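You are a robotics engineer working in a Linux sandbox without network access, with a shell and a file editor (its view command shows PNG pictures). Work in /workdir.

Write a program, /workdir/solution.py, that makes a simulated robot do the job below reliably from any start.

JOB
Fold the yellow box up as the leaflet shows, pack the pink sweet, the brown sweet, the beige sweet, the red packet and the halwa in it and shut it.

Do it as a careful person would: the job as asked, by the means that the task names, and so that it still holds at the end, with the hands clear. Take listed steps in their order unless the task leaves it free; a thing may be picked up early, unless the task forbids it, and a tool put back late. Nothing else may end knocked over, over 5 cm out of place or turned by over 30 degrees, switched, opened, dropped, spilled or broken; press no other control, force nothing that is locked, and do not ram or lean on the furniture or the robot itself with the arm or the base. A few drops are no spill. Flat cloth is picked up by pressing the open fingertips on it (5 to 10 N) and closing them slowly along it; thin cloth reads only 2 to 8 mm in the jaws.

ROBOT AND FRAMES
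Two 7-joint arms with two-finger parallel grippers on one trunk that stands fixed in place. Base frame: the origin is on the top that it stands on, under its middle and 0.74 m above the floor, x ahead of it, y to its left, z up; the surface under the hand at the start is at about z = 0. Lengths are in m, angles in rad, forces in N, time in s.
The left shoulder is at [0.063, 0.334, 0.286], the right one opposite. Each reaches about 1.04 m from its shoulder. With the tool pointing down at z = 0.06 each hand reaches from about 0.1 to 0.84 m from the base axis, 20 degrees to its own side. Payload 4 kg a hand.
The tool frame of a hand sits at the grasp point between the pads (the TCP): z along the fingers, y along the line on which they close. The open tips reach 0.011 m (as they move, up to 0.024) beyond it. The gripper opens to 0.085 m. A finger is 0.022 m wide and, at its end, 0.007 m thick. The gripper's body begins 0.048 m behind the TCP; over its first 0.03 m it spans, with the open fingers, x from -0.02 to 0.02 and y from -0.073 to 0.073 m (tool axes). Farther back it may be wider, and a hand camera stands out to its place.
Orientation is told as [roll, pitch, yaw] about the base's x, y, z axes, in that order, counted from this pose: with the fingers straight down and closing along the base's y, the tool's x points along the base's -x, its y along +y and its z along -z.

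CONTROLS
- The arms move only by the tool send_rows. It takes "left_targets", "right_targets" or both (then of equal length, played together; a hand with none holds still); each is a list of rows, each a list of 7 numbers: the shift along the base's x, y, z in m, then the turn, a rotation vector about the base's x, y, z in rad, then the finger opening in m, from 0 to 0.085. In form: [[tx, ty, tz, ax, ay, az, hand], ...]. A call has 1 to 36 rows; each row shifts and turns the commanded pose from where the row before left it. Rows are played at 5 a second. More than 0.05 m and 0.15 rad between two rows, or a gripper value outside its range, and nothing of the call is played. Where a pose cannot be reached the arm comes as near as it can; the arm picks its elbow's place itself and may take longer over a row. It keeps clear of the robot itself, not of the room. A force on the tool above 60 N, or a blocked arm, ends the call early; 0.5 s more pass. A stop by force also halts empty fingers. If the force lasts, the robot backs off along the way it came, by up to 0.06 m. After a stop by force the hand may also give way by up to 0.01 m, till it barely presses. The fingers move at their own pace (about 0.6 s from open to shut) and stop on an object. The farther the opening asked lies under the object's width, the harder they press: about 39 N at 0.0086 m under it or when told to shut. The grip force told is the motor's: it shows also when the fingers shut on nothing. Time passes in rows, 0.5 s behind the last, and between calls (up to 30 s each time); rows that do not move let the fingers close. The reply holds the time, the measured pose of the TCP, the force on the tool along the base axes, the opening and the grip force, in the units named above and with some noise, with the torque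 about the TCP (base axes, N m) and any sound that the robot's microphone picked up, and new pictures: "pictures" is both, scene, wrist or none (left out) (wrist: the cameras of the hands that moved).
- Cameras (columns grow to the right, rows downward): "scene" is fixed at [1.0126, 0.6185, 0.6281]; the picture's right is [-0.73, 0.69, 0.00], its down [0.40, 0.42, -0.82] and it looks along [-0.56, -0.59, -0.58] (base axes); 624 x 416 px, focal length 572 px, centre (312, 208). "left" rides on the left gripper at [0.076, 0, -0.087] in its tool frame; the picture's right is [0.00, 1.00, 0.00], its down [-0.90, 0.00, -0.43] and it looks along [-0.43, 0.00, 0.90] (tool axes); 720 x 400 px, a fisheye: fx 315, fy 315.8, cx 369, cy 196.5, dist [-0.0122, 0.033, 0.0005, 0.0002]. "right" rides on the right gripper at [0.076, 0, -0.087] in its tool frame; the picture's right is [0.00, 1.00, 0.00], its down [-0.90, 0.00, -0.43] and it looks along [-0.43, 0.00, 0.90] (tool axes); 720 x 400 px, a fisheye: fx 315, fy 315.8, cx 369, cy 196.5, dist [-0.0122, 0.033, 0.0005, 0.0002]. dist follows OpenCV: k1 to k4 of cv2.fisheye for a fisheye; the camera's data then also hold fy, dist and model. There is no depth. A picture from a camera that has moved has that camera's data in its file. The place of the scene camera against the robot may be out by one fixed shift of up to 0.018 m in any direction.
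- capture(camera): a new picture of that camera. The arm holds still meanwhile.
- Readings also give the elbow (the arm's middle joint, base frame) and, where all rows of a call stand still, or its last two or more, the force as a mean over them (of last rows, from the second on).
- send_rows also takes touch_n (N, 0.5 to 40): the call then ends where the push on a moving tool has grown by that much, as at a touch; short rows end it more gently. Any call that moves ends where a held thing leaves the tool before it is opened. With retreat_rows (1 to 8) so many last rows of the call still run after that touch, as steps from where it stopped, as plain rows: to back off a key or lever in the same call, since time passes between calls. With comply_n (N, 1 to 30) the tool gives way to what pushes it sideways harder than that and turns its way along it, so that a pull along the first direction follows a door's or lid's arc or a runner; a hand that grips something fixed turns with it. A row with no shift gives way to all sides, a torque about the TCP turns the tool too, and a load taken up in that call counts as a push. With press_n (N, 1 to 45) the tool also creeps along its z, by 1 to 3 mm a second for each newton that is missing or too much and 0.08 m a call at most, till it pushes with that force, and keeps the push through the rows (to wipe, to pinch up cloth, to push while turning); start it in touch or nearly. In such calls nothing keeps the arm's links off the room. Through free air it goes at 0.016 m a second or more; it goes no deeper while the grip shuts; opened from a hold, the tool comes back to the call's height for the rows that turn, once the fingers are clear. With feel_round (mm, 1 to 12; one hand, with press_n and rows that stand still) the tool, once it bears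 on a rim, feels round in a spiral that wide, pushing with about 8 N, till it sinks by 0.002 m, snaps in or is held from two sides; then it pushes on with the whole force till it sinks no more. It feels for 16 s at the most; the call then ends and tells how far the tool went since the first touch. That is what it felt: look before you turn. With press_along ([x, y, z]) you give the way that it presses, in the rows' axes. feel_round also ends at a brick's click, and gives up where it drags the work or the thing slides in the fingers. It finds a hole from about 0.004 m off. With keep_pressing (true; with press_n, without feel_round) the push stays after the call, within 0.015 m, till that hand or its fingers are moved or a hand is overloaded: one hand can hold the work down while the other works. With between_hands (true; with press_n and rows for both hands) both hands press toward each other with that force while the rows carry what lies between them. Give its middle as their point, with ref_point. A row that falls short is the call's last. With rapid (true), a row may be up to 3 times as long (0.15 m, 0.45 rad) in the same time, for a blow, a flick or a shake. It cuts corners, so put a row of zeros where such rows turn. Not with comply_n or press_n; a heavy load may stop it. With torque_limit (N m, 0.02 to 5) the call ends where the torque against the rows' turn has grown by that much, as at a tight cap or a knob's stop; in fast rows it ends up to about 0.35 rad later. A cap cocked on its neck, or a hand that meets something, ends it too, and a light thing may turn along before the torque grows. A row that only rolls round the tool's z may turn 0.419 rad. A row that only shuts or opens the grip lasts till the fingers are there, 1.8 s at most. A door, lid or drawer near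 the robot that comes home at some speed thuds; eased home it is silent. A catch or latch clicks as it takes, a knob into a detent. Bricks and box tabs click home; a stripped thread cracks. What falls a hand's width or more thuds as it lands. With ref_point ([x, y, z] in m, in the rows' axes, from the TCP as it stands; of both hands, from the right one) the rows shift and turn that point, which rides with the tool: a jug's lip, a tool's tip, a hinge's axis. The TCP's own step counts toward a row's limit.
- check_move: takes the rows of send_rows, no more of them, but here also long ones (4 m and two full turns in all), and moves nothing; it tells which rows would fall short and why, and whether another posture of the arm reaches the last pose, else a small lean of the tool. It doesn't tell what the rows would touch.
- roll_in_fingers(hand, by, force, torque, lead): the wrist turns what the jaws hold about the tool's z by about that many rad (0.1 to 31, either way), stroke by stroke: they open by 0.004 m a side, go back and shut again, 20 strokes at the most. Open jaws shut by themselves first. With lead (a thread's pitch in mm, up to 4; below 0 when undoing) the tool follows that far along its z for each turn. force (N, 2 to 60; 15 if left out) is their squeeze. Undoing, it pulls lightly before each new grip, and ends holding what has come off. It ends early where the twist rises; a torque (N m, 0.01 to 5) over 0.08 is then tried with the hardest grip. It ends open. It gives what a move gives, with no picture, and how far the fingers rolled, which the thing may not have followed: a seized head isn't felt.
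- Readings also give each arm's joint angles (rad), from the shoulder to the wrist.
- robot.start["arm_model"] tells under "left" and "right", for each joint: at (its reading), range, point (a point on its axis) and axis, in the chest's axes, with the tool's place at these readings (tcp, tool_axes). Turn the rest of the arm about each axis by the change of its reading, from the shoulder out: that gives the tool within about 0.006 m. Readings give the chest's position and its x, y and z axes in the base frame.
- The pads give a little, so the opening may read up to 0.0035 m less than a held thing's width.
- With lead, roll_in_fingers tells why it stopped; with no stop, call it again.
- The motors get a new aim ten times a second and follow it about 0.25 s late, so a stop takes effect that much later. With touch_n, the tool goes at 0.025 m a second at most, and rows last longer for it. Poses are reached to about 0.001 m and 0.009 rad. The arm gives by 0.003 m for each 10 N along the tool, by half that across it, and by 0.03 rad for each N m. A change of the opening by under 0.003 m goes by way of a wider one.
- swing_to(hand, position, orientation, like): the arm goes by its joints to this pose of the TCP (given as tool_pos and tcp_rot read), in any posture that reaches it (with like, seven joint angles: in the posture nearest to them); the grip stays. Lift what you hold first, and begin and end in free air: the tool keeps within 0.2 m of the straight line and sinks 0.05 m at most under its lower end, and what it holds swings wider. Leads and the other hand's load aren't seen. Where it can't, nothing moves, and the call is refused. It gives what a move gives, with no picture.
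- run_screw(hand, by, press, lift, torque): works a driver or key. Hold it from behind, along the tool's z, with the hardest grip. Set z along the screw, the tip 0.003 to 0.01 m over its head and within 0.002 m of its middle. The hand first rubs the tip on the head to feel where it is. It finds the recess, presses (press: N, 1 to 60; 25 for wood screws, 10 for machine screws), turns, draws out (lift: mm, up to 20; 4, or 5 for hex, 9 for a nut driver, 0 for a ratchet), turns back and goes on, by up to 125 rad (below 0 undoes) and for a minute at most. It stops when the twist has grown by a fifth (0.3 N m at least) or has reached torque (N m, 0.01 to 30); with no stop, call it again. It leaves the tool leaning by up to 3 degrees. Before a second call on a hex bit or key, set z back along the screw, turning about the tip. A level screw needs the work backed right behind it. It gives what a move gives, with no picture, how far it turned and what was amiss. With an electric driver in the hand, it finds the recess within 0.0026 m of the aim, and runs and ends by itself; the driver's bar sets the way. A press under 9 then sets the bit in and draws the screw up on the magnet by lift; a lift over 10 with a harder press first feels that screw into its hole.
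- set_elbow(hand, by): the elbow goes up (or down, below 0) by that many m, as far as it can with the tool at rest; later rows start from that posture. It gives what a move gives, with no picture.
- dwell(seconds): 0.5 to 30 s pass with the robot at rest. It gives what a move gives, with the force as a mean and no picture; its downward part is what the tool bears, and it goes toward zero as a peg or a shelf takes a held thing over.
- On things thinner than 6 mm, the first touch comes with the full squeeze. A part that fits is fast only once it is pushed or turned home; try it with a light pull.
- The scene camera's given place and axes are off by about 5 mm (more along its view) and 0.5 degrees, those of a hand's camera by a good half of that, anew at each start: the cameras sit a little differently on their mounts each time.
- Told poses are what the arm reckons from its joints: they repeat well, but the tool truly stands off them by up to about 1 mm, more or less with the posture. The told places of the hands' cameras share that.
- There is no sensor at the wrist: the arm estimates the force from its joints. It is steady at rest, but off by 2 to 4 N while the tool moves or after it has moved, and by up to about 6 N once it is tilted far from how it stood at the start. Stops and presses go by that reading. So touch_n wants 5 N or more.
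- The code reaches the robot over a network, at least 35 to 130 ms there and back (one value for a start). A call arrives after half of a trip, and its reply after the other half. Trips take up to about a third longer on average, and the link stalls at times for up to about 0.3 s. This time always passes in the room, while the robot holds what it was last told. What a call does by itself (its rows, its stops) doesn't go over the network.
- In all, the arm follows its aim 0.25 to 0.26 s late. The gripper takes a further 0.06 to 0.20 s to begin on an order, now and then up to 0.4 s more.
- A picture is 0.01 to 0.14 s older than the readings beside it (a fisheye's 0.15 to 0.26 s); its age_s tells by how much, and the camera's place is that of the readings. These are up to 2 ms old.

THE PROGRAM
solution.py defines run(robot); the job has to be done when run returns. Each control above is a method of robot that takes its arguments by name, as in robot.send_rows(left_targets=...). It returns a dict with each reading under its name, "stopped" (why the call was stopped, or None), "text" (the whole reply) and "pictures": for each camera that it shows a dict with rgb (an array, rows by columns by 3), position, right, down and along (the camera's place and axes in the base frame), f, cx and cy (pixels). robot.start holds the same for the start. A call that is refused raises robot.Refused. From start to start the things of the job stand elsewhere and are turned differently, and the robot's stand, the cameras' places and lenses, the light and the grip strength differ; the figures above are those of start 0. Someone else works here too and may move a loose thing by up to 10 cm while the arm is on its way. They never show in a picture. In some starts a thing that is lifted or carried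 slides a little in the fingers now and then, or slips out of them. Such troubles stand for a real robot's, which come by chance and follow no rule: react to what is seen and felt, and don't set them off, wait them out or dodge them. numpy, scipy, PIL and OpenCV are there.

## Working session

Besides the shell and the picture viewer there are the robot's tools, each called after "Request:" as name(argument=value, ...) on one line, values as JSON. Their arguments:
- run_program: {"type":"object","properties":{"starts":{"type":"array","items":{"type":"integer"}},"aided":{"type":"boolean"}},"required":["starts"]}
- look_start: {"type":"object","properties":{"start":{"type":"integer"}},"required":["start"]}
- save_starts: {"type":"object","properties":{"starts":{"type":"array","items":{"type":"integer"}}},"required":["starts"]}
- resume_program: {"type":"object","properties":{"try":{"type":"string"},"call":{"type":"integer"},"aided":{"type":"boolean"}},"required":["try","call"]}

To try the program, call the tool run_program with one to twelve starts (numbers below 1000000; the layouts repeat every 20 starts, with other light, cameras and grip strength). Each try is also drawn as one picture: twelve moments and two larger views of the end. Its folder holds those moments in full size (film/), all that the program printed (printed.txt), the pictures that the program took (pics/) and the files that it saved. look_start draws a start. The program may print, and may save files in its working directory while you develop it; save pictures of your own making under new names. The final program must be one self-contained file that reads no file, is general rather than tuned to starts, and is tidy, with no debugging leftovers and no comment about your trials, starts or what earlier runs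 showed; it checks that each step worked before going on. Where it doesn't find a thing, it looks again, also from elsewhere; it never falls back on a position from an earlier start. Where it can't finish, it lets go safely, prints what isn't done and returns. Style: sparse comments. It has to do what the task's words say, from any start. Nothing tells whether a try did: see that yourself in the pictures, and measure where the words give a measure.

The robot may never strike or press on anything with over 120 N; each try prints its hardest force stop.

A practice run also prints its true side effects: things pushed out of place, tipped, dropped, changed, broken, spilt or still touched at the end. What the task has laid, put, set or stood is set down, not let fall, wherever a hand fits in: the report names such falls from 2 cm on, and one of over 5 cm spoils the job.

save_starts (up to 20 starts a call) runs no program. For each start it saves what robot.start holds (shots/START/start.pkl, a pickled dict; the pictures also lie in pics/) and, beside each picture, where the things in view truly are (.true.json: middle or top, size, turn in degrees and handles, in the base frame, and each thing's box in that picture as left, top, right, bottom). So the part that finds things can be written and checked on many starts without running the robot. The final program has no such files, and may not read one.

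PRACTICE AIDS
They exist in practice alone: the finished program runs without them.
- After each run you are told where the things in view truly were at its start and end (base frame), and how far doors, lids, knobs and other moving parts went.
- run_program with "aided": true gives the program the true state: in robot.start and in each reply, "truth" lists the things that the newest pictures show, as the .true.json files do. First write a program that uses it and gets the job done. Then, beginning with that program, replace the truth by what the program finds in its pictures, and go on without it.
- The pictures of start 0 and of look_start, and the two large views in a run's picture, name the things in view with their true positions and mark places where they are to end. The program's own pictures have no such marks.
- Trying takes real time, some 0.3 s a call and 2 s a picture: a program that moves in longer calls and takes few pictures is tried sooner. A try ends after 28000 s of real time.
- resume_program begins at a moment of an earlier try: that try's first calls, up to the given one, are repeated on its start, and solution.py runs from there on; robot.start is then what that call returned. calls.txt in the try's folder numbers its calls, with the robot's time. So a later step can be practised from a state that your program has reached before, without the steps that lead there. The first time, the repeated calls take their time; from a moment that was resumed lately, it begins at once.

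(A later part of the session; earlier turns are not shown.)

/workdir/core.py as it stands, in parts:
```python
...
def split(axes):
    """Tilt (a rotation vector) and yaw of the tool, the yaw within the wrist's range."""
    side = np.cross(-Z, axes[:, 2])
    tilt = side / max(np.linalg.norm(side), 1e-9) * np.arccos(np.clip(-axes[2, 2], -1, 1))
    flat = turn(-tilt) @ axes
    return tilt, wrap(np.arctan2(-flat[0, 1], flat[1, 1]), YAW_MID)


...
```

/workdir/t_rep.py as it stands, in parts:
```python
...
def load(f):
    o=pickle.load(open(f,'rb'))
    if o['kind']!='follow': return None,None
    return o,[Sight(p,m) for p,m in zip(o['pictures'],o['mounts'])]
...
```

```bash
cd /workdir && ls runs/051_start130 && head -5 runs/051_start130/calls.txt && wc -l runs/051_*/calls.txt && grep -il -E "left the tool|thud|slip" runs/051_*/calls.txt; cat pack.py
```

```text
calls.txt
film
film.png
pics
printed.txt
solution.py
1 5.6 s send_rows
2 9.2 s swing_to
3 9.3 s capture
4 13.8 s send_rows
5 13.9 s capture
  299 runs/051_start130/calls.txt
  268 runs/051_start131/calls.txt
  293 runs/051_start132/calls.txt
  267 runs/051_start133/calls.txt
  276 runs/051_start134/calls.txt
  287 runs/051_start135/calls.txt
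  292 runs/051_start136/calls.txt
  281 runs/051_start137/calls.txt
  266 runs/051_start138/calls.txt
  266 runs/051_start139/calls.txt
 2795 total


OVERVIEWS = [(0.48, 0.3), (0.45, 0.48), (0.55, 0.12), (0.55, -0.02), (0.38, 0.36), (0.58, 0.4), (0.4, 0.62)]
GRIPS = [(0.022, 0), (0.007, 0), (0.007, 0.014), (0.007, -0.014)]
GRIP_HEIGHT, CARRY_Z = 0.0085, 0.072


def astride(item, height, opening, along=0.0):
    """The left fingers on both sides of a thing, leaning toward their camera."""
    return in_reach('left', item.tool([0, along, height], attitude(-90, 0, 12), opening))


class Packer:
    def __init__(self, arms, eyes, box):
        self.arms, self.eyes, self.box, self.seen = arms, eyes, box, {}

    def place(self, name):
        return Frame(*self.box.world([*ITEMS[name].place, 0])[:2], self.box.yaw, CARD)

    def is_in(self, item):
        return bool(np.all(np.abs(self.box.local(item.origin)[:2]) < [0.078, 0.06]))

    def is_placed(self, name):
        item, place = self.seen[name], self.place(name)
        askew = name != 'halwa' and abs(wrap(2 * (item.yaw - place.yaw))) > rad(14)
        return np.all(np.abs(place.local(item.origin)) < 0.006) and not askew

    def facing(self, name, item):
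        """Turns a thing's frame so that the wrist keeps clear of the shoulder, or near the box of the lid."""
        out = item.origin - SHOULDER['left']
        best = self.box.yaw if self.box.local(item.origin)[1] < 0.14 else np.arctan2(out[1], out[0]) - rad(70)
        return Frame(*item.origin[:2], best if name == 'halwa' else best + wrap(2 * (item.yaw - best)) / 2, item.origin[2])

    def travel(self, pose):
        """Moves the left hand over the things, and from high up enters under the lid's flap from the front."""
        here, way = self.arms.aim['left'], []
        height = np.clip(max(pose.tip()[2], here.tip()[2]), CARRY_Z, 0.15)
        if np.linalg.norm((pose.tip() - here.tip())[:2]) > 0.03:
            under_flap = height > 0.11 and self.box.local(pose.tip())[1] < 0
            way = [here.above(height), pose.shifted(self.box.axes @ Y * 0.07) if under_flap else pose.above(height)]
        self.arms.go('left', *[in_reach('left', point) for point in way], pose)

    def look(self):
        self.arms.trim('left')
        return self.eyes.look('left')

    def look_at_box(self):
        sight, before = self.look(), self.box.state()
        self.eyes.follow(self.box, [sight], {}, (None, NEARBY))
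        if np.all(np.abs(self.box.state() - before)[:3] < [0.006, 0.006, 0.05]):
            self.box.adopt(before)
        return sight

    def search(self, name):
        for x, y in OVERVIEWS:
            self.travel(in_reach('left', Pose([x, y, 0.28], attitude(-90), 0.085)))
            sight = self.look()
            for other in ITEMS:
                if other not in self.seen:
                    item = spot(sight, other, np.array([x, y, TRAY_Z]), 0.25)
                    if item:
                        self.seen[other] = self.facing(other, item)
            if name in self.seen:
                return
        raise Failed(f'the {name} is nowhere to be seen')

    def confirm(self, name, view, span, trusted):
        """Looks at a thing again from close by, where glare may hide it; tells whether it lies where it lay."""
        self.travel(view)
        item, sight = self.seen[name], self.look()
        now = spot(sight, name, item.origin, span)
        if now:
            self.seen[name] = now = self.facing(name, now)
            return np.linalg.norm(now.origin - item.origin) < 0.012 and abs(now.yaw - item.yaw) < 0.5
        faint = spot(sight, name, item.origin, 0.006, True, [item.origin[2]])
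        if not (trusted or (faint and np.linalg.norm(faint.origin - item.origin) < 0.008)):
            del self.seen[name]
        return name in self.seen

    def holds(self, name):
        return self.arms.reply['left_grasp_force'] > 2 and abs(self.arms.width('left') - ITEMS[name].width) < 0.005

    def let_go(self, opening):
        here = self.arms.aim['left']
        opened = Pose(here.tip() - here.axes[:, 2] * tip_length(opening), here.axes, opening)
        self.arms.go('left', opened, opened, opened.shifted(Z * 0.02), in_reach('left', opened.above(0.1)))

    def reach_down(self, name, opening, along):
        """Tells whether the fingers got down beside a thing without meeting anything."""
        self.arms.go('left', astride(self.seen[name], 0.03, opening, along))
        return not self.arms.go('left', astride(self.seen[name], GRIP_HEIGHT, opening, along), step=0.005, touch_n=9)

    def grip(self, name, along):
        for squeeze in (0.0016, 0.0026):
            self.arms.go('left', *[astride(self.seen[name], GRIP_HEIGHT, ITEMS[name].width - squeeze, along)] * 3)
            log('   grip', name, self.arms.width('left'), self.arms.reply['left_grasp_force'])
            if self.holds(name):
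                return True
        return False

    def put_in(self, name, along):
        """Carries the thing in, allowing for a slide in the fingers or a moved box; tells whether it stayed in the grip."""
        arms, grip, place = self.arms, self.arms.aim['left'].opening, self.place(name)
        del self.seen[name]
        way = in_reach('left', arms.aim['left'].above(CARRY_Z)), astride(place, CARRY_Z - CARD, grip, along)
        if not arms.go('left', *way, step=0.03, again=-1) and self.holds(name):
            sight, under = self.look_at_box(), CARRY_Z - GRIP_HEIGHT
            held = spot(sight, name, place.world(Z * (under - CARD)), 0.025, True, [under])
            slid = place.local(held.origin)[1] + 0.002 if held else 0
            log('   shift', round(slid * 1000, 1))
            along -= slid - np.clip(slid, -0.003, 0.007)
            self.seen[name] = place = self.place(name)
            arms.go('left', astride(place, CARRY_Z - CARD, grip, along), again=-1)
            arms.go('left', astride(place, GRIP_HEIGHT - 0.001, grip, along), step=0.005, touch_n=7, again=-1)
        kept = self.holds(name)
        self.let_go(ITEMS[name].width + 0.006)
        return kept

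    def pack(self, name, set_down=False):
        bumps = regrips = 0
        for attempt in attempts(14, f'the {name} cannot be put in the box'):
            found_again = name not in self.seen and attempt > 0
            if name not in self.seen:
                self.search(name)
            inside = self.is_in(self.seen[name])
            room, along = GRIPS[1 + bumps % 3 if inside else bumps % 4]
            opening = min(0.085, ITEMS[name].width + room)
            if not self.confirm(name, astride(self.seen[name], 0.096, opening), 0.12, found_again):
                continue
            if (set_down and self.is_placed(name)) or (inside and regrips > 3):
                return
            if not self.confirm(name, astride(self.seen[name], 0.046, opening, along), 0.04, found_again):
                continue
            down = self.reach_down(name, opening, along)
            if down and self.grip(name, along):
                set_down = self.put_in(name, along)
            else:
                self.let_go(opening)
                if not inside:
                    del self.seen[name]
            bumps += not down
            regrips += inside


def pack_all(arms, eyes, box):
    packer = Packer(arms, eyes, box)
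    for name in ITEMS:
        packer.pack(name)
    packer.travel(astride(box, 0.15, 0.085, 0.015))
    sight = packer.look_at_box()
    for name in ITEMS:
        item = spot(sight, name, packer.seen[name].origin, 0.012, True)
        if not (item and packer.is_in(item) and item.origin[2] < 0.01):
            packer.pack(name, set_down=True)


def get_ready(arms, eyes, box):
    ready, posture = Pose([0.5, 0.2, 0.27], attitude(-90), 0), [0.2, 0.5, 0, 1.5, 0, 1.2, -1.2]
    arms.move(left=[arms.aim['left'].opened(0)], right=[Pose([0.52, -0.2, 0.26], attitude(-180), 0)])
    try:
        arms.swing('left', ready, posture)
    except arms.robot.Refused:
        arms.go('left', Pose([0.5, 0.3, 0.33], attitude(-45), 0))
        arms.swing('left', ready, posture)


def withdraw(arms):
    """Sets down whatever is held, and takes both hands up out of the way."""
    for hand in HANDS:
        arms.resync(hand)
        width = arms.width(hand)
        with suppress(Snagged):
            if arms.reply[hand + '_grasp_force'] > 2 and width > 0.002:
                if width > 0.036:
                    low = arms.aim[hand].shifted(Z * (GRIP_HEIGHT - arms.aim[hand].tip()[2]))
                    arms.go(hand, low, step=0.005, touch_n=7, again=-1)
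                arms.go(hand, *[arms.aim[hand].opened(min(0.085, width + 0.015))] * 2)
            arms.go(hand, *arms.rise(hand, 0.2))


def perform(step, arms, eyes, box):
    for _ in attempts(3, 'the hands keep running into something'):
        with suppress(Snagged):
            return step(arms, eyes, box)
        log('SNAGGED', step.__name__)
        withdraw(arms)
        arms.go('right', box.tool([0, -0.25, 0.2], ALONG))
        inspect(arms, eyes, box, 'left', 0.08, {panel: box.angle[panel] for panel in ('back wall', 'lid')}, 0.2)


STEPS = [('getting ready', get_ready), ('placing the blank', place_blank), ('raising the sides', raise_sides),
         ('turning the ears in', turn_ears_in), ('rolling the front wall', fold_front), ('sliding the box to the tray', carry),
         ('creasing the lid', crease_lid), ('raising the back wall', raise_back), ('turning the flap in', turn_flap_in),
         ('packing', pack_all), ('shutting the lid', shut)]


def run(robot):
    arms, eyes, box = Arms(robot), Eyes(robot), Box()
    for i, (_, step) in enumerate(STEPS):
        try:
            perform(step, arms, eyes, box)
        except (Failed, Snagged, robot.Refused) as trouble:
            log('FAILED', trouble)
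            print(f'Stopped: {trouble}. Not done:', ', '.join(name for name, _ in STEPS[i:]))
            break
    else:
        print('The box is folded, packed and shut.')
    withdraw(arms)
    log('real', time.time() - T0)
```

```bash
cd /workdir && cat > t_pk.py <<'EOF'
import sys,glob,json,cv2,numpy as np
d=glob.glob('runs/'+sys.argv[2])[0]
P=sorted(glob.glob(d+'/pics/*_left.png'))
J=[json.load(open(p[:-4]+'.json')) for p in P]
a=int(sys.argv[3]) if len(sys.argv)>3 else 0
tiles=[]
for p,j in list(zip(P,J))[a:]:
    t=cv2.resize(cv2.imread(p),(300,167),interpolation=cv2.INTER_AREA)
    cv2.putText(t,p.split('/')[-1][:3]+' z%.2f'%j['position'][2],(3,14),0,0.5,(255,255,255),2); tiles.append(t)
while len(tiles)%6: tiles.append(tiles[0]*0)
cv2.imwrite(sys.argv[1],np.vstack([np.hstack(tiles[i:i+6]) for i in range(0,len(tiles),6)]))
print(len(P))
EOF
python3 t_pk.py v/pk130.png 051_start130 12; python3 t_pk.py v/pk132.png 051_start132 12; python3 t_pk.py v/pk136.png 051_start136 12; python3 t_pk.py v/pk135.png 051_start135 12
```

```text
51
51
46
45
```

View /workdir/v/pk130.png

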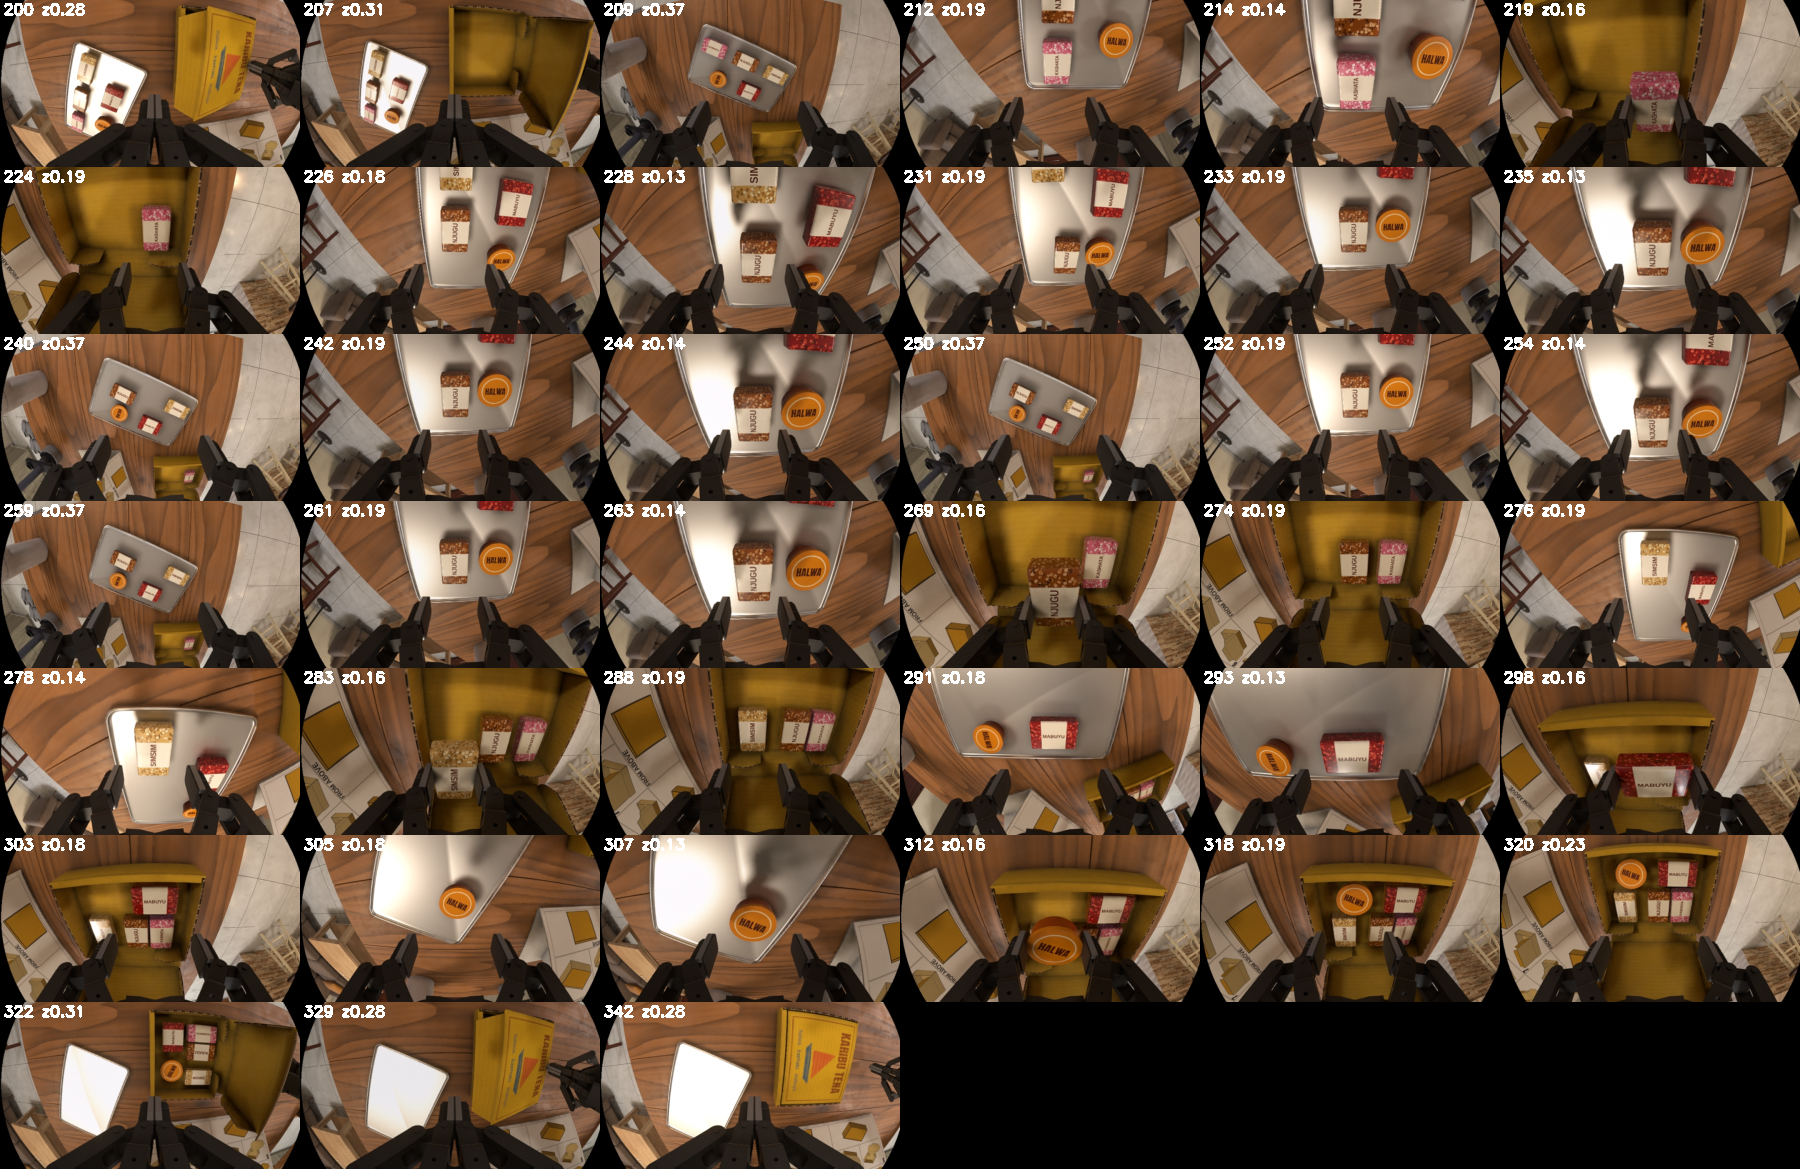

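View /workdir/v/pk132.png

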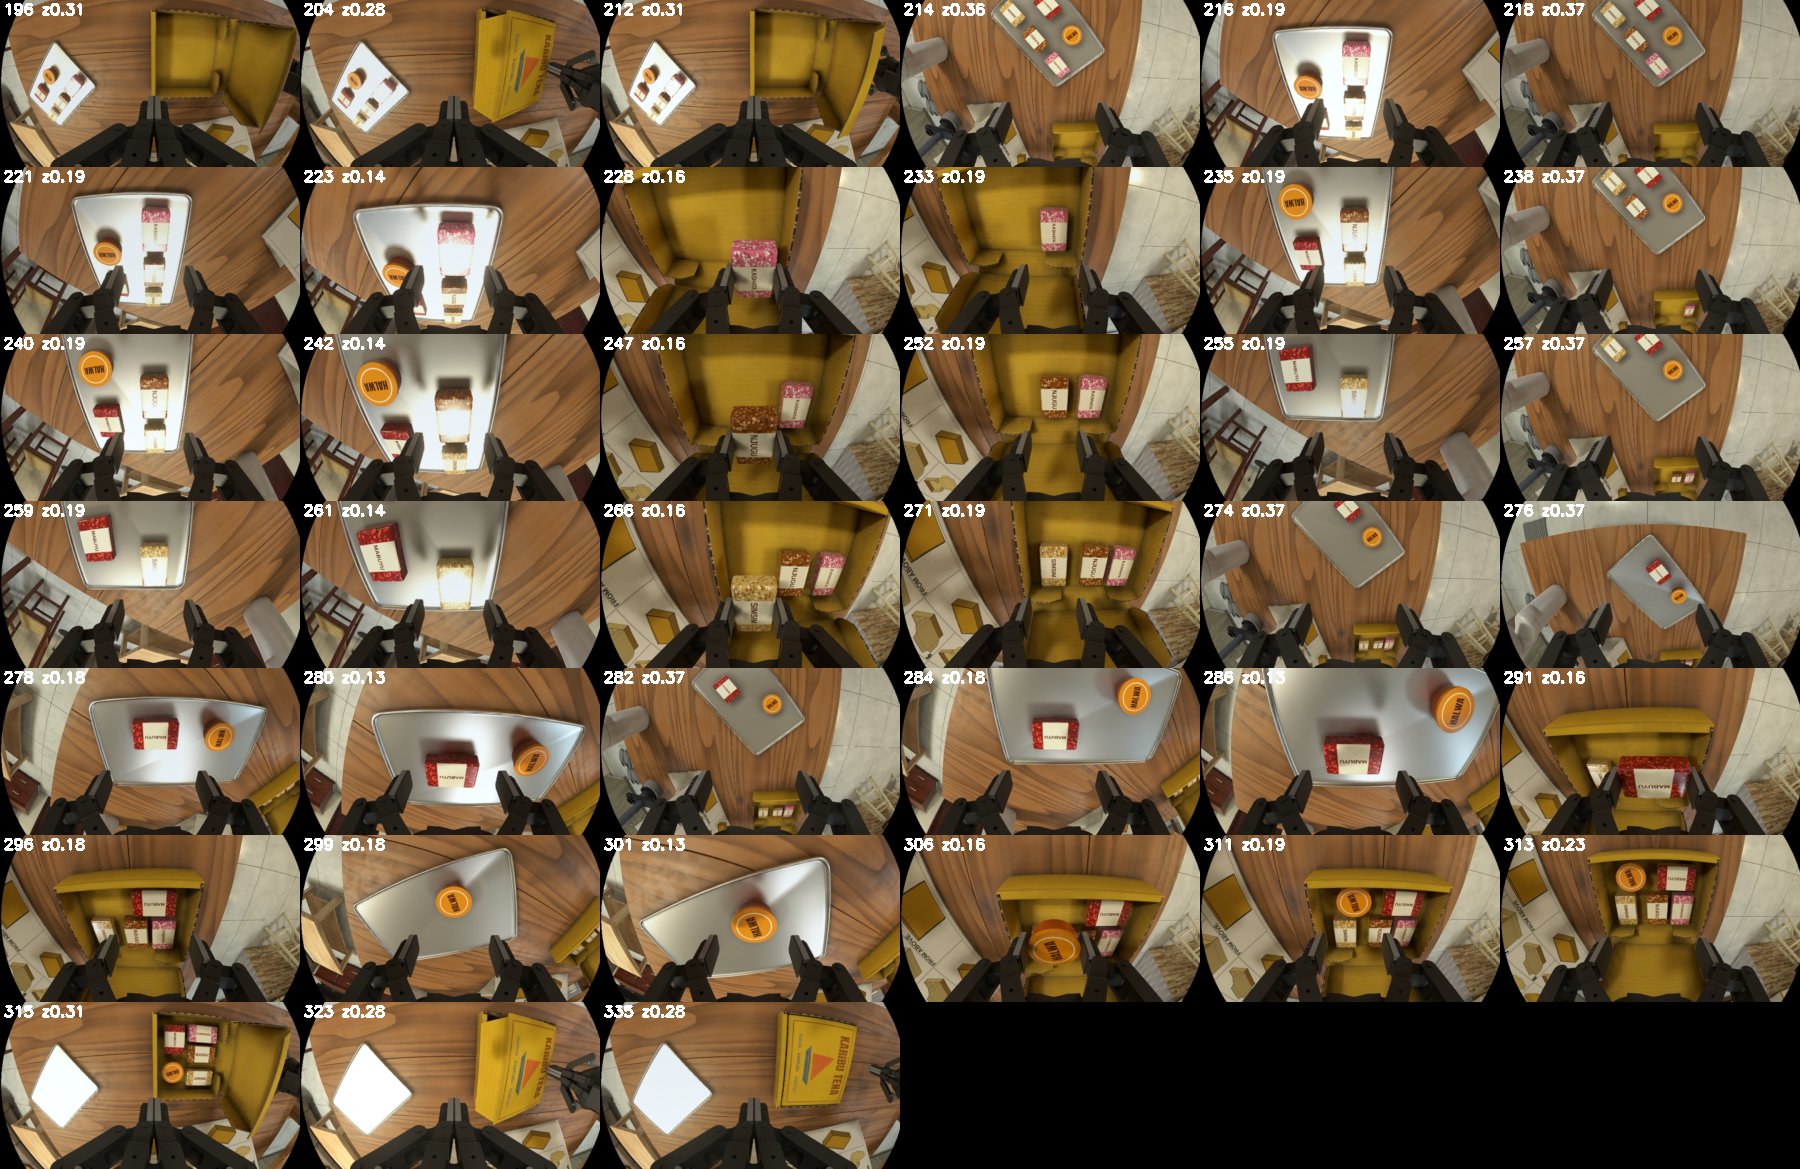

